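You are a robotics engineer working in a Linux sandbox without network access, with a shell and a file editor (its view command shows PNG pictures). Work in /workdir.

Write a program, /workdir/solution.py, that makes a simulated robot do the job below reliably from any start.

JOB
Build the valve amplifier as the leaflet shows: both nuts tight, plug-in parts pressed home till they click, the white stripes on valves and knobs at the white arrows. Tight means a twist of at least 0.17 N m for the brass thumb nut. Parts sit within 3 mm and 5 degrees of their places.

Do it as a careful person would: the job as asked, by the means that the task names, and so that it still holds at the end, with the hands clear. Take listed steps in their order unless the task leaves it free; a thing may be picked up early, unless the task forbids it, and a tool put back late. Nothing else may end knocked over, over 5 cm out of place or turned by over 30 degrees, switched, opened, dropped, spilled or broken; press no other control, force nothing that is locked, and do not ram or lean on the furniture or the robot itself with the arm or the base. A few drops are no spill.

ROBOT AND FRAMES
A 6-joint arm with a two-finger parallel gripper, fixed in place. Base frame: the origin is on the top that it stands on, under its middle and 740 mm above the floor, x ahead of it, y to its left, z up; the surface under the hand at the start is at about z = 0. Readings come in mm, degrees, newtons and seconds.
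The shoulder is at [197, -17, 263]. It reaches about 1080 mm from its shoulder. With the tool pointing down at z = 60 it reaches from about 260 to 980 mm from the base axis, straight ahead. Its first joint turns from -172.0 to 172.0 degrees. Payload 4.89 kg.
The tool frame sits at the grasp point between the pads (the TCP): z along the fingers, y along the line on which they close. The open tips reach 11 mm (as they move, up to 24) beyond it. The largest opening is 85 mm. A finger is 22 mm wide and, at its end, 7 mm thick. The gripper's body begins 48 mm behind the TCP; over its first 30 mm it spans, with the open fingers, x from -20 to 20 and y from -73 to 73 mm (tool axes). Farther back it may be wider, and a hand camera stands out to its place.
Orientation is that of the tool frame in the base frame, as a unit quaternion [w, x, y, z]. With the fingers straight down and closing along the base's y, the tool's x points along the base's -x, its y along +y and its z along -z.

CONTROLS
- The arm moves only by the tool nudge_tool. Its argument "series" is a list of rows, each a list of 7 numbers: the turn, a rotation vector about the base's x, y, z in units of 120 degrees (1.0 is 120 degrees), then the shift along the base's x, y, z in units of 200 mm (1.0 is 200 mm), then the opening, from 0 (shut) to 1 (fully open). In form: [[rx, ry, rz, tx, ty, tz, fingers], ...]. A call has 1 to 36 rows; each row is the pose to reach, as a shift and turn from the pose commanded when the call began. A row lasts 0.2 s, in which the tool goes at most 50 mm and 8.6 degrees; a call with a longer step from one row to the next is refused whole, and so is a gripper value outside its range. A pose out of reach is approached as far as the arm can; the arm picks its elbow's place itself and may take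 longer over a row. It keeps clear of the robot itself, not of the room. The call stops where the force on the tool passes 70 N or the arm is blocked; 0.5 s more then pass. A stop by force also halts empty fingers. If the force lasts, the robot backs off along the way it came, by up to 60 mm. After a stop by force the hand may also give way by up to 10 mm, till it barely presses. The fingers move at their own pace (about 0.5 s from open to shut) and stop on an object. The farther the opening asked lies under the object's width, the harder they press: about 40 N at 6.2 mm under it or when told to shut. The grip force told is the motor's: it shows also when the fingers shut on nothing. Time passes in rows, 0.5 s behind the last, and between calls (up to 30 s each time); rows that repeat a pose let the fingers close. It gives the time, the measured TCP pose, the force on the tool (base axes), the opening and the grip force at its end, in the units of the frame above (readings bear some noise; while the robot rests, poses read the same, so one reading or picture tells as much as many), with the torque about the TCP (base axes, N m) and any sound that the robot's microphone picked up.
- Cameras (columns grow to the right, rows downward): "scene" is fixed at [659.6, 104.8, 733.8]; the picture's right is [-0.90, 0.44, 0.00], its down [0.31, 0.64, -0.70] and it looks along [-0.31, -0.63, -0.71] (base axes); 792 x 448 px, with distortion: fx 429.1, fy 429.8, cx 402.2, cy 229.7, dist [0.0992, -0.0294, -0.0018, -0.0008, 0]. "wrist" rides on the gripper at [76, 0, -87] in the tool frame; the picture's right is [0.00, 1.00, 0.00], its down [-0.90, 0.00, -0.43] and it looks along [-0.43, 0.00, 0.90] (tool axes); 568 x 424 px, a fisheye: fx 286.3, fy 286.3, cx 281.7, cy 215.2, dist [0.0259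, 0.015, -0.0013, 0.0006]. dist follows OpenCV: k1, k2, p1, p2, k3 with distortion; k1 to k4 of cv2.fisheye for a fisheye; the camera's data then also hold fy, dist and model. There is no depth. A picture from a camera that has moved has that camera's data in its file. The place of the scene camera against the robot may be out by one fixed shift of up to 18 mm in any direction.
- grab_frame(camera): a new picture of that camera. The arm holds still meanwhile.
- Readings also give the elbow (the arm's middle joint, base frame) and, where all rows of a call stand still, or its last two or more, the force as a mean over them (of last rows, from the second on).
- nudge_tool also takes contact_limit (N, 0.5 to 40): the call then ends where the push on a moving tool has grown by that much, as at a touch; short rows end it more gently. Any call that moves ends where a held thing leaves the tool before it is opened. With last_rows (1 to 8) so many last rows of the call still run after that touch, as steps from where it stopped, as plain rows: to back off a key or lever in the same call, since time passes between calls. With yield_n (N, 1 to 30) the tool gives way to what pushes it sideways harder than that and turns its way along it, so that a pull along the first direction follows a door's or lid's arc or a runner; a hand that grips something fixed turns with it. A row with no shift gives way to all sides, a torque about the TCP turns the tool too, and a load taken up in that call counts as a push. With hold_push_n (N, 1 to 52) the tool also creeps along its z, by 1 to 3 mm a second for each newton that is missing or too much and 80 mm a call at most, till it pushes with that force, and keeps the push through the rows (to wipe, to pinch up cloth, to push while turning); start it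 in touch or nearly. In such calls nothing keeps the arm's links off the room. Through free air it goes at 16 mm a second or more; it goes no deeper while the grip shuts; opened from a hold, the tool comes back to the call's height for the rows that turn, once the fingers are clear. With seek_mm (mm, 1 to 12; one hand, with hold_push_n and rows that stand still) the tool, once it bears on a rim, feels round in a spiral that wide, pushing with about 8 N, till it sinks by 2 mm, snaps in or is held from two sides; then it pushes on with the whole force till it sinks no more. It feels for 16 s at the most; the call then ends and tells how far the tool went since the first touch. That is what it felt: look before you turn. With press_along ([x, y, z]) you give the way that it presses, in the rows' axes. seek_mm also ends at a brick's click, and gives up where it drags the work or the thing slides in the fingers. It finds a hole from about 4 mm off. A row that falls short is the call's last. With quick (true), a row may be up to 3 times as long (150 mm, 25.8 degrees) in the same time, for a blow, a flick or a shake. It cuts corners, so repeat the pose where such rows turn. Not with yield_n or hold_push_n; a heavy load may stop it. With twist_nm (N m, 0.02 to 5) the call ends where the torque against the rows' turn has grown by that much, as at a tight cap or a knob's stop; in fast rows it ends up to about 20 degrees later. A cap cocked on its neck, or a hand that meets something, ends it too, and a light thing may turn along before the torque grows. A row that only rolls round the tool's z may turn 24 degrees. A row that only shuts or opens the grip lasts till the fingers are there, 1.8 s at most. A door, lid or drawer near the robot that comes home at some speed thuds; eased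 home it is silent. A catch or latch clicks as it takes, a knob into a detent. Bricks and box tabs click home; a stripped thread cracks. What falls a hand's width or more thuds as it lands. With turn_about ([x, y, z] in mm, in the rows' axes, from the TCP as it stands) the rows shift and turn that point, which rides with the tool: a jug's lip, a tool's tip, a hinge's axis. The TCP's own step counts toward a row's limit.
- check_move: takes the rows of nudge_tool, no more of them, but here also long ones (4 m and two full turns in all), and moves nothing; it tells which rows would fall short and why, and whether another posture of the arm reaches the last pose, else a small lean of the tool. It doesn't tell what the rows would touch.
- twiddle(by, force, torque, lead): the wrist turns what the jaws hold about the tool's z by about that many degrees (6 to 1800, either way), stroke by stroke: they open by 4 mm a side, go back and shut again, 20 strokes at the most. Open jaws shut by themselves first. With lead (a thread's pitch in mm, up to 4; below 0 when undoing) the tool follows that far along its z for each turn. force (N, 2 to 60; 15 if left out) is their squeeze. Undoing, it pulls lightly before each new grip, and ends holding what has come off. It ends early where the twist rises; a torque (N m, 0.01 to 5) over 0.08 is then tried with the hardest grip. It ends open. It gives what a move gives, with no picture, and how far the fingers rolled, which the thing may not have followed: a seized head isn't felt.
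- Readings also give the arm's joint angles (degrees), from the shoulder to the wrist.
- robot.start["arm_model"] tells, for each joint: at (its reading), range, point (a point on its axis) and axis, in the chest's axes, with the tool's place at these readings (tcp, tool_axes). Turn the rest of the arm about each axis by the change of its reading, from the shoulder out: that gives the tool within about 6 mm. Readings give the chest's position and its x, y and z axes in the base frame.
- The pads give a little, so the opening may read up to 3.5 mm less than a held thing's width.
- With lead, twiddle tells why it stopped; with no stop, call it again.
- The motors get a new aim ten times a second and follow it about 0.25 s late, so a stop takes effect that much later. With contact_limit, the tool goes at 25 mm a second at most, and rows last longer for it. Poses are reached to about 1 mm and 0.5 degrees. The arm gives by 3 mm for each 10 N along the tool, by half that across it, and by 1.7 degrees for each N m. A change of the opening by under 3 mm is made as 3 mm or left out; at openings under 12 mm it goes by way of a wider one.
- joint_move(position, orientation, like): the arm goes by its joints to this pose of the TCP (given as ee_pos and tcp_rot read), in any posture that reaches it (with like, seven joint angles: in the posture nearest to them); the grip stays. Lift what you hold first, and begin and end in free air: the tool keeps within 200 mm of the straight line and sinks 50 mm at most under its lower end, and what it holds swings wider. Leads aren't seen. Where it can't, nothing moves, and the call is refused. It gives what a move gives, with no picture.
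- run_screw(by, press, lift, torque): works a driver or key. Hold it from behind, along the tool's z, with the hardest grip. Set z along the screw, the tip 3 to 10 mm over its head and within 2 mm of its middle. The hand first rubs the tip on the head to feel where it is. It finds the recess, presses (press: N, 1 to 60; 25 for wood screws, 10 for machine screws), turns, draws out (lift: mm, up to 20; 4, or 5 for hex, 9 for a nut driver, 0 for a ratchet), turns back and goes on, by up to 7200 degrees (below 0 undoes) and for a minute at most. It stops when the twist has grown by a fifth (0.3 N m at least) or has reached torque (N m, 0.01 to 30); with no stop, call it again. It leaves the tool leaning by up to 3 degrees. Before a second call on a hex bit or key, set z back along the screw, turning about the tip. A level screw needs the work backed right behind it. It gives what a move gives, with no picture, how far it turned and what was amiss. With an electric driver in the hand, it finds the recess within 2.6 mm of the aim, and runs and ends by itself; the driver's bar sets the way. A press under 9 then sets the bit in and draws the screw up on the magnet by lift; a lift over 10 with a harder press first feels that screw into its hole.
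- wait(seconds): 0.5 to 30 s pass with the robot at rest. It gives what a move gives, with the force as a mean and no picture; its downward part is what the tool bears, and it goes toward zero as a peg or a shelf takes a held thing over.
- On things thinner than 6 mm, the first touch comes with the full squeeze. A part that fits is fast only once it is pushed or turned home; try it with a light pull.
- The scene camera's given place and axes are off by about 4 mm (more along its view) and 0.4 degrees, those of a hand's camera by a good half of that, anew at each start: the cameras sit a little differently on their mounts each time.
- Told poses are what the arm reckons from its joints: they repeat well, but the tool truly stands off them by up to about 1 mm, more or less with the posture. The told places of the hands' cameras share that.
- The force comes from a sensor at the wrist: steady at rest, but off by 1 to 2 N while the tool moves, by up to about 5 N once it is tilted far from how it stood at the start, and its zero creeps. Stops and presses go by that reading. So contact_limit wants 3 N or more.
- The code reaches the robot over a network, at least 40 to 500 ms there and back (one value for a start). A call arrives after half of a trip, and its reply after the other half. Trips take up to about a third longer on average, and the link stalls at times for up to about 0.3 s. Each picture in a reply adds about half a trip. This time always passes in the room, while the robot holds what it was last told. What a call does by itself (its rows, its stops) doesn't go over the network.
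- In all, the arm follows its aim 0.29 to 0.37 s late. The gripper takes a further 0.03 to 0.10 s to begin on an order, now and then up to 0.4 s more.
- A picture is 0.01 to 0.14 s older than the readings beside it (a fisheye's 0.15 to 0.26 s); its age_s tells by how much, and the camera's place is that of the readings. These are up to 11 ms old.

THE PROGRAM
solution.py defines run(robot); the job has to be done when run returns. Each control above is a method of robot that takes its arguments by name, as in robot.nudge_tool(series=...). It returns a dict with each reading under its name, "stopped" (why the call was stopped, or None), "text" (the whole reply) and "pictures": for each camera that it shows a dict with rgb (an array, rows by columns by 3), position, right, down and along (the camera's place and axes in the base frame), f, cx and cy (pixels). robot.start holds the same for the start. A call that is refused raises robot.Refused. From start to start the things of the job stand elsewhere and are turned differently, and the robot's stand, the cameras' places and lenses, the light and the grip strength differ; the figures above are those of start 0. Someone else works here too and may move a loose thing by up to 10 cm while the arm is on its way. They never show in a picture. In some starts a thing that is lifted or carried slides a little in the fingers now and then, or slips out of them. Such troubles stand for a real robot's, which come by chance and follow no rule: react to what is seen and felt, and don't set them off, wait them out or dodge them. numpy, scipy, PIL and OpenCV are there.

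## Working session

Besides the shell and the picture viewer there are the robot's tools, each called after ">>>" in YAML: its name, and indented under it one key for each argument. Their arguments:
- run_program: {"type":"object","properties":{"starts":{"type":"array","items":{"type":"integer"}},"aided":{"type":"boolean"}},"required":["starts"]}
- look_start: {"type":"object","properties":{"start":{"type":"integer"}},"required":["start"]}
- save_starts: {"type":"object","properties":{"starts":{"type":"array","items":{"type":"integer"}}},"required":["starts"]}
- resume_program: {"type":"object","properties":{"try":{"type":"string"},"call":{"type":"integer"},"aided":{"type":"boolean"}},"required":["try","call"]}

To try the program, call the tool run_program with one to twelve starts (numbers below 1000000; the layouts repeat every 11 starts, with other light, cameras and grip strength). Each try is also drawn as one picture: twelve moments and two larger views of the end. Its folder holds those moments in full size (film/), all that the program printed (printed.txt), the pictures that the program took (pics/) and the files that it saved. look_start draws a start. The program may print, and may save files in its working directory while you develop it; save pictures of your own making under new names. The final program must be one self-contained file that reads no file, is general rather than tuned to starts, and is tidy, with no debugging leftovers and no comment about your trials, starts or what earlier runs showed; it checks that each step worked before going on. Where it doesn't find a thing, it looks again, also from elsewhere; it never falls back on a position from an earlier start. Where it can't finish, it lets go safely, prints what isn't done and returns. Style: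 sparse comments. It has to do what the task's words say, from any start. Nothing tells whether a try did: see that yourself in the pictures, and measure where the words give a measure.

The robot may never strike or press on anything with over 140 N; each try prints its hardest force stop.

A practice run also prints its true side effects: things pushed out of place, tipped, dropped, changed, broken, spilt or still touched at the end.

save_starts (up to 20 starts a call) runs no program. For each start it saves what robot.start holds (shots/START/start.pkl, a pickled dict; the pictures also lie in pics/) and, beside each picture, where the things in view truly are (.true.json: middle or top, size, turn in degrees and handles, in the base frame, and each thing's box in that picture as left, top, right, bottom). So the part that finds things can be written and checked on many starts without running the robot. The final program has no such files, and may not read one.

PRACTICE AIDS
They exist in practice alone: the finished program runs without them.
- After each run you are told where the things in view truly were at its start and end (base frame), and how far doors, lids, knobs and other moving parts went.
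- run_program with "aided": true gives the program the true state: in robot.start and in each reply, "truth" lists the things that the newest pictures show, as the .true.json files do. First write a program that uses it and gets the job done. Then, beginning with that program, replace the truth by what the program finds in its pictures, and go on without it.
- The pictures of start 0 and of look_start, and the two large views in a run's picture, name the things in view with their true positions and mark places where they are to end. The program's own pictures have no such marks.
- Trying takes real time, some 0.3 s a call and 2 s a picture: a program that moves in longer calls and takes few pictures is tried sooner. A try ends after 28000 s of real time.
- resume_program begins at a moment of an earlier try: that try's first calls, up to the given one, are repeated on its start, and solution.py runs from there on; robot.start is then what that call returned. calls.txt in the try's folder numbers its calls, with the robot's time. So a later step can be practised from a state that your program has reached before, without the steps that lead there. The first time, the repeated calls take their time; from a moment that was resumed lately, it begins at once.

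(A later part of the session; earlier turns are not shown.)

>>> run_program:
  starts: [13,3,8,10]
  aided: true

```text
start 13: the program ran to its end; ended at 832 s after 305 calls; force stops 0; side effects: none; picture: runs/015_start13/film.png
truly, at the start (base frame, mm): amplifier chassis middle [548.0, 317.0, 52.0], turned 176.0 degrees; ring transformer middle [938.0, 165.0, 14.0], turned 171.0 degrees; clamp plate middle [453.0, 478.0, 6.0], turned -9.0 degrees; ring transformer middle [572.0, 149.0, 14.0], turned -79.0 degrees; clamp plate middle [1051.0, 278.0, 6.0], turned -148.0 degrees; red damper ring middle [441.0, 125.0, 6.0], turned 144.0 degrees; red damper ring middle [359.0, 517.0, 6.0], turned -161.0 degrees; brass thumb nut middle [693.0, 483.0, 7.0], turned 163.0 degrees; brass thumb nut middle [834.0, 318.0, 7.0], turned 155.0 degrees; power valve middle [334.0, 268.0, 52.0], turned 178.0 degrees; driver valve middle [337.0, 395.0, 10.0], turned 179.0 degrees; blue capacitor middle [891.0, 332.0, 23.0], turned 84.0 degrees; black knob middle [137.0, 360.0, 9.0], turned -81.0 degrees; power valve middle [347.0, 116.0, 46.0], turned 78.0 degrees; driver valve middle [266.0, 338.0, 42.0], turned 178.0 degrees; blue capacitor middle [684.0, 163.0, 23.0], turned 113.0 degrees
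truly, at the end (base frame, mm): amplifier chassis middle [548.0, 317.0, 52.0], turned 176.0 degrees; ring transformer middle [649.0, 257.0, 72.0], turned 167.0 degrees; clamp plate middle [440.0, 272.0, 91.0], turned -27.0 degrees; ring transformer middle [440.0, 273.0, 72.0], turned -83.0 degrees; clamp plate middle [649.0, 258.0, 91.0], turned 147.0 degrees; red damper ring middle [441.0, 125.0, 6.0], turned 144.0 degrees; red damper ring middle [359.0, 517.0, 6.0], turned -161.0 degrees; brass thumb nut middle [649.0, 257.0, 104.0], turned -20.0 degrees; brass thumb nut middle [440.0, 272.0, 104.0], turned -6.0 degrees; power valve middle [334.0, 268.0, 52.0], turned 178.0 degrees; driver valve middle [337.0, 395.0, 10.0], turned 179.0 degrees; blue capacitor middle [891.0, 332.0, 23.0], turned 84.0 degrees; black knob middle [137.0, 360.0, 9.0], turned -81.0 degrees; power valve middle [347.0, 116.0, 46.0], turned 78.0 degrees; driver valve middle [266.0, 338.0, 42.0], turned 178.0 degrees; blue capacitor middle [684.0, 163.0, 23.0], turned 113.0 degrees
study <fuse  [ 30.5 247.4   9. ] s3.8 ax[ 1.   -0.02  0.01]> 2.49 0.39 None
741s #262 study <fuse  [ 31.7 243.1   7. ] s4.0 ax[0.97 0.23 0.02]> 3.75 0.46 None
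741s #262 SETBACK no way to take the fuse carrier | None [128.5 273.8 158.6]
743s #264 study <fuse  [ 30.3 242.5   6.1] s4.5 ax[ 0.96  0.28 -0.06]> 4.34 0.78 None
752s #267 study <fuse  [ 31.8 242.7   7.5] s3.9 ax[ 0.95  0.32 -0.05]> 3.05 0.51 None
755s #269 study <fuse  [ 31.9 243.1   7.2] s4.0 ax[0.96 0.27 0.01]> 3.92 0.48 None
755s #269 SETBACK no way to take the fuse carrier | None [ 31.5 311.3 175.4]
757s #271 study <fuse  [ 30.6 247.5   9.1] s4.7 ax[ 1.   -0.04 -0.01]> 4.51 0.47 None
760s #273 study <fuse  [ 30.9 246.    8.5] s3.9 ax[ 1.    0.03 -0.07]> 2.76 0.38 None
770s #276 study <fuse  [ 31.7 243.1   7.1] s4.2 ax[0.97 0.23 0.05]> 4.57 0.49 None
770s #276 SETBACK no way to take the fuse carrier | None [129.5 272.2 158.7]
772s #278 study <fuse  [ 30.9 242.6   6.9] s4.3 ax[ 0.94  0.31 -0.11]> 4.08 0.71 None
781s #281 study <fuse  [ 31.8 242.7   7.6] s3.9 ax[ 0.94  0.34 -0.09]> 3.21 0.52 None
784s #283 study <fuse  [ 31.6 243.1   7.5] s4.1 ax[ 0.96  0.28 -0.07]> 3.70 0.49 None
784s #283 SETBACK no way to take the fuse carrier | None [ 31.4 311.3 175.1]
786s #285 study <fuse  [ 31.1 245.5   8.1] s4.4 ax[ 1.   -0.04 -0.08]> 4.26 0.47 None
789s #287 study <fuse  [ 30.5 244.5   7.4] s3.8 ax[ 0.99 -0.14  0.01]> 2.96 0.35 None
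798s #290 study <fuse  [ 31.7 242.8   6.8] s4.0 ax[ 0.96  0.28 -0.03]> 4.34 0.43 None
798s #290 SETBACK no way to take the fuse carrier | None [128.8 271.8 156.7]
800s #292 study <fuse  [ 29.7 242.6   6. ] s4.3 ax[ 0.96  0.25 -0.13]> 4.23 0.71 None
810s #295 study <fuse  [ 31.7 243.    7.8] s3.9 ax[ 0.95  0.3  -0.11]> 3.04 0.52 None
813s #297 study <fuse  [ 31.7 243.4   7.3] s3.9 ax[ 0.98  0.2  -0.03]> 3.84 0.47 None
813s #297 SETBACK no way to take the fuse carrier | None [ 32.1 312.  175.7]
815s #299 study <fuse  [ 31.2 244.7   7.3] s4.8 ax[ 1.   -0.01 -0.05]> 4.68 0.53 None
818s #301 study <fuse  [ 31.1 246.7   8.8] s3.9 ax[ 1.   -0.01 -0.04]> 2.60 0.39 None
827s #304 study <fuse  [ 31.9 243.    7.1] s4.1 ax[0.97 0.23 0.06]> 4.50 0.46 None
827s #304 SETBACK no way to take the fuse carrier | None [129.9 272.5 158.5]
Stopped: the fuse carrier could not be fitted. Not fitted: fuse carrier, capacitor, capacitor, rectifier, power valve, power valve, driver valve, driver valve, damper ring, damper ring, knob, knob.
832s #305 END cpu 48.18

start 3: the program ran to its end; ended at 659 s after 332 calls; force stops 0; side effects: none; picture: runs/015_start3/film.png
truly, at the start (base frame, mm): amplifier chassis middle [302.0, -440.0, 52.0], turned -4.0 degrees; ring transformer middle [286.0, -991.0, 14.0], turned -159.0 degrees; clamp plate middle [200.0, -595.0, 6.0], turned -110.0 degrees; ring transformer middle [-22.0, -824.0, 14.0], turned -17.0 degrees; clamp plate middle [123.0, -768.0, 6.0], turned 157.0 degrees; red damper ring middle [57.0, -495.0, 6.0], turned 116.0 degrees; red damper ring middle [302.0, -217.0, 6.0], turned -170.0 degrees; brass thumb nut middle [293.0, -579.0, 7.0], turned 68.0 degrees; brass thumb nut middle [322.0, -635.0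, 7.0], turned -67.0 degrees; power valve middle [1.0, -274.0, 15.0], turned -174.0 degrees; driver valve middle [243.0, -249.0, 29.0], turned -173.0 degrees; blue capacitor middle [276.0, -695.0, 23.0], turned 167.0 degrees; black knob middle [455.0, -244.0, 9.0], turned 133.0 degrees; power valve middle [126.0, -266.0, 35.0], turned 175.0 degrees; driver valve middle [205.0, -215.0, 42.0], turned 90.0 degrees; blue capacitor middle [51.0, -626.0, 23.0], turned -128.0 degrees
truly, at the end (base frame, mm): amplifier chassis middle [302.0, -440.0, 52.0], turned -4.0 degrees; ring transformer middle [201.0, -380.0, 72.0], turned 168.0 degrees; clamp plate middle [411.0, -395.0, 91.0], turned -79.0 degrees; ring transformer middle [410.0, -395.0, 72.0], turned 24.0 degrees; clamp plate middle [202.0, -380.0, 92.0], turned 153.0 degrees; red damper ring middle [57.0, -495.0, 6.0], turned 116.0 degrees; red damper ring middle [302.0, -217.0, 6.0], turned -170.0 degrees; brass thumb nut middle [411.0, -395.0, 104.0], turned -94.0 degrees; brass thumb nut middle [290.0, -642.0, 7.0], turned -173.0 degrees; power valve middle [1.0, -274.0, 15.0], turned -174.0 degrees; driver valve middle [243.0, -249.0, 29.0], turned -173.0 degrees; blue capacitor middle [276.0, -695.0, 23.0], turned 167.0 degrees; black knob middle [455.0, -244.0, 9.0], turned 133.0 degrees; power valve middle [126.0, -266.0, 35.0], turned 175.0 degrees; driver valve middle [205.0, -215.0, 42.0], turned 90.0 degrees; blue capacitor middle [51.0, -626.0, 23.0], turned -128.0 degrees
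ay to take the thumb nut | None [ 324.9 -700.9  176.4]
602s #301 study <thumb [ 292.6 -644.9   14.8] s6.0 ax[-0.15  0.34 -0.93] T[-2.6  2.9 -7.8] t180> 5.97 0.88 None
607s #303 study <thumb [ 290.6 -642.4    8. ] s5.2 ax[-0.07  0.34 -0.94] T[-0.6  0.4 -1. ] t180> 4.38 0.51 None
610s #305 study misses <thumb [ 290.4 -641.4    7.4] s4.8 ax[ 0.04 -0.05 -1.  ] T[-0.4 -0.6 -0.4] t180> 2.16
614s #307 study <thumb [ 290.1 -641.3    7.4] s5.7 ax[ 0.03  0.01 -1.  ] T[-0.1 -0.7 -0.4] t180> 5.35 0.79 None
614s #307 SETBACK no way to take the thumb nut | None [ 273.1 -708.8  175.3]
616s #309 study <thumb [ 289.9 -643.3   11.3] s6.0 ax[-0.04  0.38 -0.93] T[ 0.1  1.3 -4.3] t180> 5.94 0.44 None
621s #311 study <thumb [ 290.1 -641.3    7.5] s6.2 ax[ 0.03  0.01 -1.  ] T[-0.1 -0.7 -0.5] t180> 6.09 0.84 None
624s #313 study <thumb [ 290.1 -641.3    7.6] s5.9 ax[-0.    0.02 -1.  ] T[-0.1 -0.7 -0.6] t180> 4.71 0.81 None
624s #313 SETBACK no way to take the thumb nut | None [ 356.2 -623.5  175.2]
626s #315 study <thumb [ 289.5 -641.5    6.9] s5.9 ax[-0.05  0.01 -1.  ] T[ 0.5 -0.5  0.1] t180> 5.94 0.79 None
631s #317 study <thumb [ 289.8 -641.4    7.8] s6.1 ax[ 0.   -0.04 -1.  ] T[ 0.2 -0.6 -0.8] t180> 5.55 0.86 None
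635s #319 study <thumb [ 290.  -641.5    7.9] s5.2 ax[-0.01  0.01 -1.  ] T[ 0.  -0.5 -0.9] t180> 3.07 0.74 None
635s #319 SETBACK no way to take the thumb nut | None [ 256.2 -700.8  175.6]
637s #321 study <thumb [ 290.  -641.7    7.5] s4.7 ax[ 0.01  0.03 -1.  ] T[-0.  -0.3 -0.5] t180> 4.69 0.81 None
642s #323 study <thumb [ 290.  -641.7    7.5] s5.2 ax[ 0.03  0.03 -1.  ] T[ 0.  -0.3 -0.5] t180> 5.02 0.82 None
646s #325 study <thumb [ 290.  -641.6    7.5] s5.5 ax[-0.    0.03 -1.  ] T[ 0.  -0.4 -0.5] t180> 5.20 0.79 None
646s #325 SETBACK no way to take the thumb nut | None [ 358.2 -641.6  174.5]
648s #327 study <thumb [ 290.  -641.3    7.5] s5.6 ax[-0.09  0.03 -0.99] T[-0.  -0.7 -0.5] t180> 5.55 0.75 None
652s #329 study <thumb [ 290.  -641.3    7.6] s5.8 ax[-0.06  0.02 -1.  ] T[ 0.  -0.7 -0.6] t180> 5.28 0.75 None
656s #331 study <thumb [ 289.9 -641.4    7.6] s4.9 ax[ 0.01  0.05 -1.  ] T[ 0.1 -0.6 -0.6] t180> 2.44 0.79 None
656s #331 SETBACK no way to take the thumb nut | None [ 241.7 -690.   176.1]
Stopped: the thumb nut could not be fitted. Not fitted: thumb nut, fuse carrier, capacitor, capacitor, rectifier, power valve, power valve, driver valve, driver valve, damper ring, damper ring, knob, knob.
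659s #332 END cpu 53.66

start 8: the program ran to its end; ended at 796 s after 388 calls; force stops 0; side effects: none; picture: runs/015_start8/film.png
truly, at the start (base frame, mm): amplifier chassis middle [411.0, -522.0, 52.0], turned 176.0 degrees; ring transformer middle [174.0, -725.0, 14.0], turned -34.0 degrees; clamp plate middle [155.0, -534.0, 6.0], turned 180.0 degrees; ring transformer middle [510.0, -752.0, 14.0], turned -177.0 degrees; clamp plate middle [306.0, -734.0, 6.0], turned 143.0 degrees; red damper ring middle [502.0, -257.0, 6.0], turned 80.0 degrees; red damper ring middle [372.0, -353.0, 6.0], turned -48.0 degrees; brass thumb nut middle [342.0, -667.0, 7.0], turned 52.0 degrees; brass thumb nut middle [422.0, -718.0, 7.0], turned 176.0 degrees; power valve middle [71.0, -258.0, 15.0], turned 95.0 degrees; driver valve middle [340.0, -377.0, 29.0], turned -152.0 degrees; blue capacitor middle [199.0, -972.0, 23.0], turned -159.0 degrees; black knob middle [410.0, -246.0, 9.0], turned 114.0 degrees; power valve middle [181.0, -202.0, 52.0], turned 85.0 degrees; driver valve middle [249.0, -208.0, 42.0], turned 85.0 degrees; blue capacitor middle [312.0, -863.0, 23.0], turned 158.0 degrees
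truly, at the end (base frame, mm): amplifier chassis middle [411.0, -521.0, 52.0], turned 176.0 degrees; ring transformer middle [513.0, -581.0, 72.0], turned 8.0 degrees; clamp plate middle [513.0, -580.0, 92.0], turned -155.0 degrees; ring transformer middle [303.0, -565.0, 72.0], turned -162.0 degrees; clamp plate middle [303.0, -566.0, 92.0], turned 145.0 degrees; red damper ring middle [502.0, -257.0, 6.0], turned 80.0 degrees; red damper ring middle [372.0, -353.0, 6.0], turned -48.0 degrees; brass thumb nut middle [512.0, -581.0, 104.0], turned -100.0 degrees; brass thumb nut middle [303.0, -565.0, 104.0], turned 7.0 degrees; power valve middle [71.0, -258.0, 15.0], turned 95.0 degrees; driver valve middle [340.0, -377.0, 29.0], turned -152.0 degrees; blue capacitor middle [450.0, -585.0, 81.0], turned -118.0 degrees; black knob middle [410.0, -246.0, 9.0], turned 114.0 degrees; power valve middle [181.0, -202.0, 52.0], turned 85.0 degrees; driver valve middle [249.0, -208.0, 42.0], turned 85.0 degrees; blue capacitor middle [364.0, -578.0, 81.0], turned -177.0 degrees
366 plan False 148.20 [190.   145.     1.     0.    82.26   1.  ] 13 [ 281.91 -737.54   16.  ] [-84.28  27.27 152.99 125.18  84.51  16.02] [-74.51  71.93  43.53  79.54 134.9  -44.25]
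768s #367 check: would fall short: row 20, 21 (row 20: the arm would meet the robot's body; short by 5.0 mm and 0.0 degrees; no clear posture reaches the last pose from here; it does with the tool turned by [3.0, 8.0,
768s #367 plan False 160.20 [190.   145.     1.     0.    82.26   1.  ] 13 [ 281.91 -737.54   16.  ] [-84.28  27.27 152.99 125.18  84.51  16.02] [-74.51  71.93  43.53  79.54 134.9  -44.25]
768s #368 check: would fall short: row 20, 21 (row 20: the arm would meet the robot's body; short by 5.0 mm and 0.0 degrees; no clear posture reaches the last pose from here; it does with the tool turned by [3.0, 8.0,
768s #368 plan False 172.20 [190.   145.     1.     0.    82.26   1.  ] 13 [ 281.91 -737.54   16.  ] [-84.28  27.27 152.99 125.18  84.51  16.02] [-74.51  71.93  43.53  79.54 134.9  -44.25]
768s #369 check: would fall short: row 20, 21 (row 20: the arm would meet the robot's body; short by 5.0 mm and 0.0 degrees; no clear posture reaches the last pose from here; it does with the tool turned by [3.0, 8.0,
768s #369 SETBACK no way to take the rectifier | None [306.3   4.6 167. ]
775s #371 study <recti [218.3 -47.   16.3] s4.1 ax[0.19 0.98 0.05]> 4.03 0.65 None
778s #373 study <recti [217.4 -46.4  15.6] s4.4 ax[ 0.13  0.99 -0.02]> 4.34 0.52 None
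779s #375 study <recti [217.6 -46.2  15.9] s4.6 ax[ 0.13  0.99 -0.02]> 4.40 0.54 None
779s #375 SETBACK no way to take the rectifier | None [306.2 -97.2 165.8]
781s #377 study <recti [215.  -44.3  13.1] s4.6 ax[0.14 0.99 0.  ]> 4.61 0.65 None
784s #379 study <recti [217.7 -46.2  16. ] s4.5 ax[ 0.12  0.99 -0.02]> 3.85 0.53 None
785s #381 study <recti [217.7 -46.2  15.9] s4.5 ax[ 0.13  0.99 -0.01]> 3.86 0.51 None
785s #381 SETBACK no way to take the rectifier | None [307.    4.8 166.4]
787s #383 study <recti [217.5 -47.7  15.7] s4.0 ax[0.18 0.98 0.04]> 3.91 0.57 None
790s #385 study <recti [218.5 -46.1  16.5] s4.8 ax[ 0.13  0.99 -0.01]> 5.09 0.54 None
792s #387 study <recti [218.4 -46.1  16.6] s4.8 ax[ 0.13  0.99 -0.01]> 4.43 0.55 None
792s #387 SETBACK no way to take the rectifier | None [307.3 -97.4 166.4]
Stopped: the rectifier could not be fitted. Not fitted: rectifier, power valve, power valve, driver valve, driver valve, damper ring, damper ring, knob, knob.
796s #388 END cpu 53.59

start 10: the program ran to its end; ended at 1470 s after 708 calls; force stops 0; side effects: none; picture: runs/015_start10/film.png
truly, at the start (base frame, mm): amplifier chassis middle [285.0, -520.0, 52.0], turned -176.0 degrees; ring transformer middle [394.0, -700.0, 14.0], turned -1.0 degrees; clamp plate middle [232.0, -862.0, 6.0], turned 122.0 degrees; ring transformer middle [184.0, -695.0, 14.0], turned 106.0 degrees; clamp plate middle [210.0, -970.0, 6.0], turned 13.0 degrees; red damper ring middle [432.0, -215.0, 6.0], turned 178.0 degrees; red damper ring middle [382.0, -293.0, 6.0], turned -107.0 degrees; brass thumb nut middle [518.0, -680.0, 7.0], turned -74.0 degrees; brass thumb nut middle [426.0, -902.0, 7.0], turned 34.0 degrees; power valve middle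 [217.0, -396.0, 37.0], turned 42.0 degrees; driver valve middle [305.0, -335.0, 42.0], turned 90.0 degrees; blue capacitor middle [269.0, -698.0, 23.0], turned 134.0 degrees; black knob middle [454.0, -356.0, 9.0], turned 109.0 degrees; power valve middle [102.0, -359.0, 46.0], turned -78.0 degrees; driver valve middle [305.0, -265.0, 42.0], turned 90.0 degrees; blue capacitor middle [492.0, -744.0, 23.0], turned -80.0 degrees
truly, at the end (base frame, mm): amplifier chassis middle [285.0, -520.0, 52.0], turned -176.0 degrees; ring transformer middle [184.0, -578.0, 72.0], turned 19.0 degrees; clamp plate middle [183.0, -578.0, 92.0], turned 126.0 degrees; ring transformer middle [393.0, -565.0, 72.0], turned 154.0 degrees; clamp plate middle [392.0, -565.0, 92.0], turned 19.0 degrees; red damper ring middle [321.0, -457.0, 73.0], turned 148.0 degrees; red damper ring middle [241.0, -463.0, 73.0], turned -134.0 degrees; brass thumb nut middle [183.0, -578.0, 104.0], turned 95.0 degrees; brass thumb nut middle [393.0, -565.0, 104.0], turned -142.0 degrees; power valve middle [356.0, -507.0, 105.0], turned -177.0 degrees; driver valve middle [241.0, -463.0, 89.0], turned 78.0 degrees; blue capacitor middle [246.0, -582.0, 81.0], turned -177.0 degrees; black knob middle [166.0, -469.0, 70.0], turned -179.0 degrees; power valve middle [212.0, -516.0, 105.0], turned -176.0 degrees; driver valve middle [321.0, -457.0, 89.0], turned 94.0 degrees; blue capacitor middle [332.0, -577.0, 81.0], turned -31.0 degrees
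e [ 321.6 -456.4  134.8] s5.4 T[ 0.4 -0.6  0.2]> change [ 0.07  0.06 -0.  ]
1348s #638 local [ 0.98 -0.05 -0.01] 0.96 0.49
1357s #642   at [-0.33 -0.18 -0.  ] [-0.7 -0.3  1.2]  STOP
1357s #642   at [-0.33 -0.18 -0.  ] [-0.7 -0.3  1.2]  STOP
1357s #642   at [-0.33 -0.18 -0.  ] [-0.7 -0.3  1.2]  STOP
1357s #642   at [-0.33 -0.18 -0.  ] [-0.7 -0.3  1.2]  STOP
1357s #642 IN damper ring 0.00 
1362s #646 after <dampe [ 321.  -457.5   71.3] s0.0 T[-0.   0.5  1.7]> [-0.21  0.1  -1.73] 0.55 None want y -266.28
1365s #648 study <knob [ 454.7 -356.6    9. ] s5.7 T[-0.7  0.6  0. ] y19> 5.81 0.70 20.47
1370s #650 study <knob [ 454.5 -356.5    9. ] s6.2 T[-0.5  0.5 -0. ] y19> 6.10 0.74 22.58
1370s #650 plan True 0.36 [45.   0.   0.   0.   4.5  0. ] 13 [ 166.7  -469.64   61.  ] [-56.7   33.35 119.16 152.52  90.    55.73] [-93.35  20.67 126.49 147.17  90.   -52.07]
1380s #655 near <knob [ 454.7 -356.     9. ] s6.2 T[-0.7  0.   0. ] y19> [ 0.16  0.44 -0.  ] 6.24 0.59
1390s #661 grip 27.80 [-0.6 -0.7  1. ] [0.01 0.83 0.34]
1397s #665 local [0. 0. 0.] 0.00 None
1399s #667 hold <knob [ 166.2 -469.8   95.5] s6.2 T[ 0.8 -0.2  0.5] y-269> change [ 0.41  0.04 -0.  ]
1399s #667 local [0. 0. 0.] 0.00 None
1406s #671   at [  0.2    0.05 -10.1 ] [-1.1  0.1  0.6]  STOP
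1408s #672   at [ 0.46  0.21 -1.  ] [-1.5  0.1  2.2]  STOP
1408s #672   at [ 0.46  0.21 -1.  ] [-1.5  0.1  2.2]  STOP
1411s #673 IN knob -0.60 snap
1416s #677 after <knob [ 166.8 -469.7   68.1] s0.0 T[-0.8  0.7  1.9] y-269> [ 0.06 -0.09 -1.9 ] 0.44 -2.98 want y -266.28
1421s #679 study <knob [ 391.8 -103.5    9. ] s5.9> 6.04 0.67 -8.17
1428s #682 study <knob [ 391.7 -103.6    9. ] s6.5> 6.46 0.64 -7.81
1428s #682 plan True 0.43 [90.   0.   0.   0.   4.5  0. ] 13 [ 396.22 -454.73   61.  ] [-40.03  21.9  148.99 170.9   90.    57.78] [-67.23  28.56 112.53 141.09  90.   -70.94]
1433s #686 near <knob [ 391.3 -103.5    9. ] s6.5> [-0.32  0.11 -0.  ] 7.09 0.59
1442s #692 grip 27.80 [-0.8  0.   0.6] [ 0.06 -0.34  0.64]
1450s #696 local [ 0.29  0.99 -0.01] 1.07 0.63
1453s #698 hold <knob [ 396.4 -454.    95.3] s6.5> change [1.12 0.06 0.  ]
1453s #698 local [0. 0. 0.] 0.00 None
1460s #702   at [ 0.04 -0.23  1.1 ] [-0.6  0.   1. ]  
1460s #702   at [ 0.04 -0.23  1.1 ] [-0.6  0.   1. ]  
1460s #702   at [ 0.04 -0.23  1.1 ] [-0.6  0.   1. ]  
1463s #703 IN knob -3.30 snap
1468s #707 after <knob [ 396.2 -454.5   68.6] s0.0> [-0.06  0.23 -1.44] 0.76 2.84 want y -266.28
1470s #708 END cpu 58.35
```

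```bash
cd /workdir; cat > dev/lg.sh <<'E'
#!/bin/sh
grep -v '^$' /workdir/runs/$1/printed.txt | uniq | cut -c1-${2:-170} | sed 's/stopped in row [0-9]*: //'
E
chmod +x dev/lg.sh; for k in 13 3 8 10; do echo "== $k"; dev/lg.sh 015_start$k 260 | grep -E 'twiddle|twist|HEARD|SETBACK|chassis|Trace|Error' | grep -v 'no way to take' | head -40; done
```

```text
== 13
44s #30 find chassis [548.91 316.02   0.  ] 0.97
130s #58 chassis [548.79 315.89   0.  ] 176.03 0.83 [-0.35 -2.52  4.77 -0.27  0.1  -0.03]
419s #202 twiddle 1060.00 [440.4 273.  124.8] 35.20 None | : 1060.0; strokes: 7
482s #203 twiddle 1960.00 [440.1 272.7 122.3] 35.20 None | : 900.0; strokes: 6
502s #204 twiddle 2110.00 [440.2 272.7 122.1] 35.20 the twist at the wrist rose to the torque asked for | : 0.0; strokes: 2; stopped: the twist at the wrist rose to the torque asked for
505s #206 twist [ 0.07  0.15 -0.72] [0.02, 0.12, -0.12] 22.80 the torque grew by the amount asked; the commanded pose is now the measured one
605s #233 twiddle 1050.00 [649.6 258.  126.4] 35.20 None | : 1050.0; strokes: 7
666s #234 twiddle 1950.00 [649.2 257.6 123.3] 35.20 None | : 900.0; strokes: 6
686s #235 twiddle 2100.00 [649.1 257.5 122.8] 35.20 the twist at the wrist rose to the torque asked for | : 7.0; strokes: 2; stopped: the twist at the wrist rose to the torque asked for
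689s #237 twist [ 0.03 -0.11 -0.58] [0.17, 0.13, -0.18] 22.80 the torque grew by the amount asked; the commanded pose is now the measured one
== 3
36s #30 find chassis [ 302.85 -436.97    0.  ] 0.94
142s #71 chassis [ 302.66 -437.36    0.  ] -4.13 0.82 [-0.59 -1.2   0.86 -0.16 -0.04 -0.14]
394s #214 twiddle 1050.00 [ 410.5 -395.5  126.1] 35.20 None | : 1050.0; strokes: 7
454s #215 twiddle 1950.00 [ 410.9 -395.6  123.5] 35.20 None | : 900.0; strokes: 6
474s #216 twiddle 2100.00 [ 411.2 -395.8  123.5] 35.20 the twist at the wrist rose to the torque asked for | : 0.0; strokes: 2; stopped: the twist at the wrist rose to the torque asked for
477s #218 twist [-0.    0.   -0.87] [-0.03, -0.01, -0.12] 23.20 the torque grew by the amount asked; the commanded pose is now the measured one
487s #228 SETBACK the thumb nut has been moved | None [ 321.6 -634.6   47.6]
527s #255 SETBACK the thumb nut slipped out | the held thing left the tool; the commanded pose is now the measured one [ 264.9 -591.7  151. ]
568s #281 SETBACK the thumb nut slipped out | the held thing left the tool; the commanded pose is now the measured one [ 265.3 -590.8  145.7]
== 8
39s #30 find chassis [ 411.49 -524.03    0.  ] 0.78
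101s #45 chassis [ 411.54 -523.69    0.  ] 175.92 0.76 [ 2.43 -3.24 -3.42 -0.27  0.06  0.01]
180s #103 SETBACK the clamp plate has been moved | None [ 306.6 -734.    45.5]
354s #191 twiddle 1050.00 [ 302.5 -565.6  127.5] 37.50 None | : 1050.0; strokes: 7
414s #192 twiddle 1950.00 [ 301.5 -565.6  125.7] 37.50 None | : 900.0; strokes: 6
435s #193 twiddle 2100.00 [ 302.8 -565.1  125.9] 37.20 the twist at the wrist rose to the torque asked for | : 19.0; strokes: 2; stopped: the twist at the wrist rose to the torque asked for
438s #195 twist [-0.   -0.   -0.89] [-0.09, -0.11, -0.07] 23.20 the torque grew by the amount asked; the commanded pose is now the measured one
526s #222 twiddle 1050.00 [ 511.4 -580.7  127.7] 35.20 None | : 1050.0; strokes: 7
591s #223 twiddle 1922.00 [ 512.8 -580.6  125.9] 35.20 the twist at the wrist rose to the torque asked for | : 872.0; strokes: 7; stopped: the twist at the wrist rose to the torque asked for
594s #225 twist [ 0.   -0.   -0.11] [-0.09, 0.05, 0.01] 23.20 the torque grew by the amount asked; the commanded pose is now the measured one
650s #264 chassis [ 411.41 -523.29    0.  ] 175.83 0.78 [ 2.43 -3.24 -3.42 -0.27  0.06  0.01]
== 10
44s #31 find chassis [ 285.37 -521.9     0.  ] 0.84
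97s #43 chassis [ 285.35 -522.06    0.  ] -176.28 0.78 [ 1.09 -0.51  1.55 -0.01  0.02  0.2 ]
121s #57 SETBACK the ring transformer slipped out | the held thing left the tool; the commanded pose is now the measured one [ 393.4 -699.2  125.8]
417s #210 twiddle 1060.00 [ 183.4 -579.2  126.2] 37.40 None | : 1060.0; strokes: 7
477s #211 twiddle 1960.00 [ 183.1 -578.6  123.7] 35.10 None | : 900.0; strokes: 6
498s #212 twiddle 2110.00 [ 182.9 -578.5  123.6] 35.10 the twist at the wrist rose to the torque asked for | : 8.0; strokes: 2; stopped: the twist at the wrist rose to the torque asked for
500s #214 twist [-0.    0.   -0.81] [-0.01, -0.17, -0.15] 23.30 the torque grew by the amount asked; the commanded pose is now the measured one
557s #252 SETBACK the thumb nut slipped out | the held thing left the tool; the commanded pose is now the measured one [ 185.  -801.    47.3]
676s #285 twiddle 1050.00 [ 392.7 -565.2  127.3] 37.70 None | : 1050.0; strokes: 7
738s #286 twiddle 1950.00 [ 392.6 -564.4  124.9] 37.40 None | : 900.0; strokes: 6
759s #287 twiddle 2100.00 [ 392.6 -564.5  124.6] 36.30 the twist at the wrist rose to the torque asked for | : 0.0; strokes: 2; stopped: the twist at the wrist rose to the torque asked for
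762s #289 twist [-0.   -0.   -0.26] [-0.01, -0.06, 0.03] 23.70 the torque grew by the amount asked; the commanded pose is now the measured one
```

```bash
cd /workdir; dev/lg.sh 015_start10 150 | grep -vE ' (near|stock|twiddle|twist|grip) ' | sed 's/ None$//; s/want y.*//' | sed -n '3,400p' | awk '{print substr($0,1,132)}' | grep -vE 'at \[.*STOP$' | head -150
```

```text
101s #45 study <ring  [ 394.1 -699.6   14. ] s5.6 T[-0.1 -0.4  0. ]> 5.45 0.69
101s #45 plan True 0.12 [105.   0.   0.   0.   6.   0.] 13 [ 183.81 -578.76   58.  ] [-74.42  55.55  71.42 126.97  90.     0.58] [-9
121s #57 SETBACK the ring transformer slipped out | the held thing left the tool; the commanded pose is now the measured one [ 393.4
142s #67 hunt ring transformer [ 393.4 -699.2  125.8] <ring  [ 183.8 -694.1   14. ] s5.1 T[ 0.2 -0.9  0. ]> <ring  [ 394.1 -697.7   
145s #69 study <ring  [ 394.6 -698.1   14. ] s5.5 T[-0.6  0.1  0. ]> 5.25 0.67
145s #69 plan True 0.12 [105.   0.   0.   0.   6.   0.] 13 [ 183.81 -578.76   58.  ] [-74.36  55.42  71.7  127.12  90.     0.64] [-9
168s #83 local [0.24 0.34 0.  ] 0.41 0.89
170s #85 hold <ring  [ 183.4 -579.5  129.3] s5.5 T[ 0.6  0.5 -0.3]> change [0.07 0.18 0.  ]
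170s #85 local [ 0.44  0.33 -0.  ] 0.55 0.86
179s #89 IN ring transformer 0.00 
183s #93 after <ring  [ 184.  -578.4   72.4] s0.0 T[-0.  -0.6 -0.4]> [0.19 0.36 0.39] 0.70 None 
185s #95 study <ring  [ 183.7 -694.4   14. ] s5.3 T[ 0.3 -0.6  0. ]> 5.04 0.78
185s #95 plan True 0.10 [90.  0.  0.  0.  6.  0.] 13 [ 393.37 -565.15   58.  ] [-90.85  48.19  87.11 135.3   90.    -0.85] [-71.25  
206s #109 local [ 0.37 -0.07 -0.  ] 0.39 0.81
208s #111 hold <ring  [ 392.7 -564.9  129.2] s5.3 T[ 0.3 -0.1 -0.2]> change [ 0.08 -0.1   0.  ]
208s #111 local [ 0.32 -0.04  0.  ] 0.33 0.76
217s #115 IN ring transformer 0.40 
222s #119 after <ring  [ 393.4 -565.    72.8] s0.0 T[ 0.6  0.  -0.8]> [-0.02  0.13  0.77] 0.68 None 
225s #121 study <clamp [ 232.  -861.5    5.5] s5.5 T[ 0.  -0.5  0.5]> 5.38 0.94
225s #121 plan True 0.02 [90.   0.   0.   0.   3.4  0. ] 13 [ 183.81 -578.76   86.  ] [-87.49  70.44  39.82 110.26  90.     2.51] [-
245s #135 local [ 0.36 -0.16  0.  ] 0.40 0.90
247s #137 hold <clamp [ 184.5 -578.7  120.7] s5.5 T[ 0.5 -0.3  0.3]> change [0.18 0.11 0.  ]
247s #137 local [ 0.54 -0.05 -0.  ] 0.55 0.88
253s #140 IN clamp plate -0.20 
257s #144 after <clamp [ 183.7 -578.8   91.9] s0.0 T[-0.7 -0.2  0.1]> [-0.11 -0.06  0.41] 0.59 None 
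261s #146 study <clamp [ 210.8 -969.7    5.5] s4.9 T[-0.8 -0.3  0.5]> 4.83 0.97
261s #146 plan False 0.74 [ 90.   -22.     4.4    0.     5.87   0.  ] 13 [ 185.37 -801.9     0.  ] [-88.9   78.05  31.96 132.01  90.
281s #159 hold <clamp [ 185.8 -802.2   23. ] s4.9 T[ 0.2  0.2 -0. ] t1> change [ 0.07 -0.18  0.  ]
284s #160 set down 0.20 [-0.9 -2.6  0.7]
291s #165 study <clamp [ 185.4 -801.7    5.5] s4.8 T[-0.4 -0.3  0.5]> 4.69 0.97
291s #165 plan True 0.00 [90.   0.   0.   0.   3.4  0. ] 13 [ 393.37 -565.15   86.  ] [-90.62  59.83  62.05 121.89  90.    -0.62] [-
312s #179 local [ 0.29 -0.06  0.  ] 0.33 0.83
313s #181 hold <clamp [ 393.5 -565.7  120.7] s4.8 T[ 0.5 -0.3  0.3]> change [0.15 0.09 0.  ]
313s #181 local [ 0.25 -0.09 -0.  ] 0.28 0.78
321s #185 IN clamp plate -0.10 
325s #189 after <clamp [ 392.9 -565.4   92.1] s0.0 T[ 0.1 -0.6 -0.1]> [-0.43 -0.24  0.58] 0.62 None 
327s #191 study <thumb [ 518.7 -680.3    7. ] s5.9 T[-0.7  0.3  0. ]> 5.92 0.77
327s #191 plan True 0.25 [120.   0.   0.   0.   4.   0.] 13 [ 183.81 -578.76   97.  ] [-65.41  61.01  59.5  120.51  90.    -5.41] [-
345s #203 local [ 0.3 -0.2  0. ] 0.37 0.90
347s #205 hold <thumb [ 183.5 -578.7  121.6] s5.9 T[ 0.5 -0.3  0.4]> change [ 0.25  0.15 -0.  ]
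347s #205 local [ 0.37 -0.05 -0.  ] 0.37 0.88
500s #214 IN thumb nut -0.60 
505s #218 after <thumb [ 183.2 -578.7  103.2] s0.0 T[-0.2  0.7  0.8]> [-0.62  0.02 -0.78] 0.82 None 
508s #220 study <thumb [ 426.8 -902.     7. ] s5.7 T[-0.8  0.   0. ]> 5.77 0.94
508s #220 plan False 0.77 [105.   -22.     4.4    0.     6.47   0.  ] 13 [ 185.37 -801.9     0.  ] [-75.87  76.19  35.86 134.05  89.
531s #235 hold <thumb [ 185.2 -801.8   25. ] s5.7 T[-0.2  0.8 -0. ] t1> change [0.22 0.51 0.  ]
534s #236 set down 0.10 [-1.4 -1.8  0.1]
541s #241 study <thumb [ 185.8 -800.4    7. ] s5.2 T[-0.8 -0.6  0. ]> 5.20 0.90
541s #241 plan True 0.02 [90.  0.  0.  0.  4.  0.] 13 [ 393.37 -565.15   97.  ] [-90.59  59.63  62.4  122.03  90.    -0.59] [-71.25 
557s #252 SETBACK the thumb nut slipped out | the held thing left the tool; the commanded pose is now the measured one [ 185.  -801.
577s #262 hunt thumb nut [ 185.  -801.    47.3] <thumb [ 185.  -806.7    7. ] s4.4 T[-0.  -0.3  0. ]>
580s #264 study <thumb [ 185.1 -807.     7. ] s4.3 T[-0.1  0.   0. ]> 4.27 0.88
580s #264 plan True 0.02 [90.  0.  0.  0.  4.  0.] 13 [ 393.37 -565.15   97.  ] [-90.63  60.49  60.6  121.08  90.    -0.63] [-71.25 
602s #278 local [0.69 0.08 0.  ] 0.69 0.82
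604s #280 hold <thumb [ 393.  -565.   121.6] s4.3 T[ 0.  -0.   0.4] t1> change [ 0.2  -0.24 -0.  ]
604s #280 local [ 0.27 -0.21  0.  ] 0.33 0.79
762s #289 IN thumb nut -0.50 
766s #293 after <thumb [ 393.2 -565.2  103.1] s0.0 T[-0.2  0.2  0.9]> [-0.18 -0.02 -0.92] 0.81 None 
769s #295 study <fuse  [ 532.8 -300.9   13.9] s4.2> 4.21 0.80
769s #295 plan True 0.02 [135.    0.    0.    0.   16.5   0. ] 13 [ 289.5  -585.93   59.5 ] [-46.3   33.92 114.2  148.12  90.    -1.
790s #309 local [ 0.34 -0.09  0.  ] 0.36 0.87
792s #311 hold <fuse  [ 289.5 -585.7  100. ] s4.2> change [ 0.09  0.18 -0.  ]
792s #311 local [ 0.68 -0.31 -0.  ] 0.75 0.71
805s #317 IN fuse carrier -2.60 snap
809s #321 after <fuse  [ 289.4 -585.8   72.2] s0.0> [-0.08  0.11 -1.2 ] 0.68 None 
812s #323 study <capac [ 269.8 -697.1   22.5] s5.3 T[-0.8 -0.9  0.5]> 4.89 0.78
812s #323 plan True 0.17 [90.  0.  0.  0. 21.  0.] 13 [ 246.2  -582.72   58.  ] [-83.85  48.68  82.2  130.88  90.     6.15] [-84.93 
832s #337 local [ 0.85  0.05 -0.  ] 0.90 0.90
834s #339 hold <capac [ 245.3 -581.9  105. ] s5.3 T[ 0.7 -0.1  0. ]> change [ 0.21 -0.07  0.  ]
834s #339 local [ 0.74  0.26 -0.  ] 0.79 0.84
846s #345 IN capacitor -0.20 snap
850s #349 after <capac [ 246.2 -582.4   80.2] s0.0 T[-0.2  0.4 -0.2]> [-0.03  0.36 -0.28] 0.57 None 
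854s #351 study <capac [ 492.4 -744.3   22.5] s4.8 T[-0.4  0.3  0.5]> 4.65 0.75
854s #351 plan True 0.19 [105.   0.   0.   0.  21.   0.] 13 [ 332.02 -577.15   58.  ] [-68.8   65.89  46.54 112.43  90.     6.2 ] [-
874s #365 local [0.32 0.28 0.  ] 0.42 0.90
876s #367 hold <capac [ 331.8 -577.6  104.8] s4.8 T[ 0.2 -0.4  0.2]> change [ 0.42 -0.03 -0.  ]
876s #367 local [ 0.6   0.41 -0.01] 0.72 0.84
888s #373 IN capacitor -0.30 snap
893s #377 after <capac [ 332.1 -576.6   80.7] s0.0 T[-0.1 -0.4 -0.7]> [0.04 0.53 0.15] 0.65 None 
897s #379 study <recti [ 237.6 -194.2   58.2] s3.6> 3.46 0.31
906s #382 study <recti [ 237.6 -194.3   58.2] s3.6> 3.23 0.31 -1.42
906s #382 plan False 0.77 [120.    22.     4.4    0.    64.47   0.  ] 13 [ 205.37 -741.9     0.  ] [-73.32   3.88 143.95 126.25  94.
931s #394 hold <recti [ 205.4 -742.1   70.3] s3.6> change [ 0.15 -0.09 -0.  ]
934s #395 set down 0.20 [-0.6  0.9  1.5]
943s #400 study <recti [ 205.9 -742.9   52.2] s3.2> 3.18 0.61
949s #402 study <recti [ 206.5 -742.5   52.2] s3.4> 3.63 0.47
952s #404 study <recti [ 206.1 -742.4   52.2] s3.1> 2.40 0.42
958s #406 study <recti [ 206.  -742.4   52.2] s3.4> 3.75 0.42
964s #408 study <recti [ 206.1 -742.4   52.2] s3.4> 3.20 0.38 -29.55
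964s #408 plan True 0.38 [45.  0.  0.  0. 62.  0.] 13 [ 285.35 -522.06   59.  ] [-89.07  48.48  75.14 123.62  90.    75.48] [-80.28 
985s #420 local [0.55 0.27 0.  ] 0.60 0.90
987s #422 hold <recti [ 285.3 -522.1  137.6] s3.4> change [ 0.16 -0.15  0.  ]
987s #422 local [0.89 0.23 0.  ] 0.90 0.84
997s #427 IN rectifier 0.30 snap
1002s #431 after <recti [ 285.2 -522.1  111.3] s0.0> [-0.15 -0.05  0.05] 0.44 None 
1006s #433 study <power [ 101.3 -359.6   46.1] s4.3 T[ 0.7  0.6 -0.1] y-168> 4.39 0.51
1011s #435 study <power [ 101.8 -359.    46.1] s4.5 T[ 0.2 -0.  -0.1] y-168> 4.72 0.49
1014s #437 study <power [ 101.9 -358.8   46.1] s4.8 T[ 0.1 -0.2 -0.1] y-168> 4.97 0.50
1018s #439 study <power [ 101.8 -358.9   46.1] s4.7 T[ 0.2 -0.1 -0.1] y-168> 3.99 0.48
1023s #441 study <power [ 101.9 -358.8   46.1] s4.7 T[ 0.1 -0.2 -0.1] y-168> 4.74 0.48
1023s #441 plan False 0.00 [75.  0.  0.  0. 54.  0.] 13 [ 205.37 -741.9     0.  ] [-105.12   11.04  145.82  156.86   90.     -0.12] 
1053s #457 hold <power [ 204.7 -742.    64.5] s4.7 T[ 0.3  0.  -0.5] y-152> change [ 0.02 -0.07 -0.  ]
1056s #458 set down 0.10 [-1.4 -0.6  0.6]
1063s #463 study <power [ 204.7 -742.5   46.1] s3.9 T[ 0.3  0.5 -0.1] y-152> 4.09 0.55
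1069s #465 study <power [ 204.9 -741.7   46.1] s3.9 T[ 0.1 -0.3 -0.1] y-152> 3.88 0.48 -152.68
1069s #465 plan True 0.38 [315.   0.   0.   0.  54.   0.] 13 [ 212.85 -516.75   59.  ] [-89.16  49.    75.51 124.52  90.   -71.47] [
1093s #479 local [ 0.47 -0.2  -0.  ] 0.53 0.95
1096s #481 hold <power [ 212.9 -516.7  131.6] s3.9 T[0.1 0.7 0.4] y-266> change [ 0.25 -0.3  -0.  ]
1096s #481 local [ 0.07 -0.16  0.  ] 0.18 0.91
1105s #486   at [-0.1  -0.12 -1.2 ] [-2.3 -2.   9.4]  
1106s #487   at [-0.47  0.07 -1.3 ] [-1.6 -0.1  5.4]  
1109s #488 IN power valve -0.00 snap
1114s #492 after <power [ 212.6 -516.5  104.6] s0.0 T[-0.6  0.5  0.4] y-266> [-0.31  0.21 -0.55] 0.67 None 
1116s #494 study <power [ 214.9 -394.8   36.1] s4.1 ax[-0.13 -0.66  0.74] T[ 0.1 -0.2  0.9] y-50 t45> 3.80 0.53
1122s #496 study <power [ 215.1 -394.9   37.6] s3.9 ax[-0.14 -0.68  0.72] T[-0.1 -0.1 -0.6] y-50 t45> 3.56 0.50
1125s #498 study <power [ 215.4 -395.    37.6] s4.1 ax[-0.14 -0.67  0.73] T[-0.4 -0.  -0.6] y-50 t45> 4.00 0.40
1125s #498 plan False 1.77 [ 10.   -32.     6.     0.    44.65   0.6 ] 13 [ 205.37 -741.9     0.  ] [-91.74  21.88 129.61 140.81  82
1155s #514 hold <power [ 205.4 -741.7   63.9] s4.1 T[ 0.6 -0.3 -0.9] y-10 t1> change [ 0.28 -0.41  0.  ]
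1159s #515 set down 0.62 [-1.2 -2.2  0.6]
1166s #520 study <power [ 205.7 -741.3   46.1] s4.1 T[-0.7  0.3 -0.1] y-9> 4.21 0.53
1172s #522 study <power [ 205.5 -740.8   46.1] s3.8 T[-0.5 -0.2 -0.1] y-9> 3.55 0.41 -8.28
1172s #522 plan True 0.29 [45.  0.  0.  0. 54.  0.] 13 [ 356.55 -507.42   59.  ] [-89.12  48.91  75.7  124.61  90.    54.16] [-72.88
1192s #534 local [0.41 0.52 0.  ] 0.66 0.77
1195s #536 hold <power [ 357.1 -507.2  131.1] s3.8 T[-0.1  0.2 -0.1] y-267> change [ 0.3  -0.12 -0.  ]
1195s #536 local [ 0.63  0.32 -0.  ] 0.69 0.81
1205s #541 IN power valve -0.20 snap
1210s #545 after <power [ 356.6 -507.6  105.6] s0.0 T[-0.6  0.6 -0.6] y-267> [ 0.09 -0.19  0.47] 0.41 None 
1212s #547 study <drive [ 305.  -334.2   41.5] s4.9 T[0.  0.2 0.5]> 4.72 0.55
1212s #547 plan True 0.01 [105.   0.   0.   0.  27.   0.] 13 [ 241.42 -462.78   60.  ] [-72.62  18.65 137.87 156.52  90.     2.38] [
1230s #559 local [ 0.55  0.13 -0.  ] 0.56 0.69
1233s #561 hold <drive [ 241.6 -462.8  107.3] s4.9 T[ 0.4 -0.2 -0.3]> change [ 0.14 -0.49 -0.  ]
1233s #561 local [ 0.77  0.02 -0.  ] 0.77 0.75
1242s #566 IN driver valve 0.20 snap
1247s #570 after <drive [ 241.3 -462.9   89.2] s0.0 T[-0.3 -0.1 -0.2]> [-0.1  -0.1   0.66] 0.43 None 
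1250s #572 study <drive [ 305.2 -263.6   41.5] s4.9 T[-0.2 -0.4  0.5]> 4.78 0.56
1250s #572 plan True 0.03 [105.   0.   0.   0.  27.   0.] 13 [ 321.25 -457.6    60.  ] [-68.92  13.98 146.42 160.4   90.     6.08] [
1270s #586 local [1.03 0.16 0.  ] 1.04 0.61
1272s #588 hold <drive [ 321.  -457.2  107.5] s4.9 T[-0.  -0.8  0.5]> change [-0.15 -0.08 -0.  ]
1272s #588 local [ 0.78 -0.21 -0.  ] 0.79 0.72
1280s #592 IN driver valve -0.10 snap
1286s #596 after <drive [ 321.1 -457.7   88.1] s0.0 T[-0.1  0.7  0.9]> [-0.13 -0.09 -0.35] 0.41 None 
1288s #598 study <dampe [ 383.  -292.9    6. ] s5.8 T[-1.  -0.1  0. ]> 5.70 0.83
1288s #598 plan True 0.01 [120.   0.   0.   0.   2.   0.] 13 [ 241.42 -462.78   67.  ] [-60.1   27.3  134.88 162.18  90.    -0.1 ] [
1305s #610 local [ 1.15 -0.01  0.01] 1.15 0.53
1307s #612 hold <dampe [ 241.8 -461.8  134.5] s5.8 T[ 0.2 -0.2  0.5] t1> change [0.09 0.15 0.  ]
1307s #612 local [ 0.54 -0.34 -0.  ] 0.61 0.75
1317s #616 IN damper ring 0.00 
1322s #620 after <dampe [ 241.2 -462.7   73.1] s0.0 T[-0.2 -0.3 -0.1]> [-0.22  0.1   0.09] 0.51 None 
1325s #622 study <dampe [ 432.1 -214.     6. ] s5.4 T[-0.1 -1.   0. ]> 5.33 0.84
1325s #622 plan True 0.02 [135.   0.   0.   0.   2.   0.] 13 [ 321.25 -457.6    67.  ] [-48.1   26.89 135.96 162.85  90.    -3.1 ] [
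```

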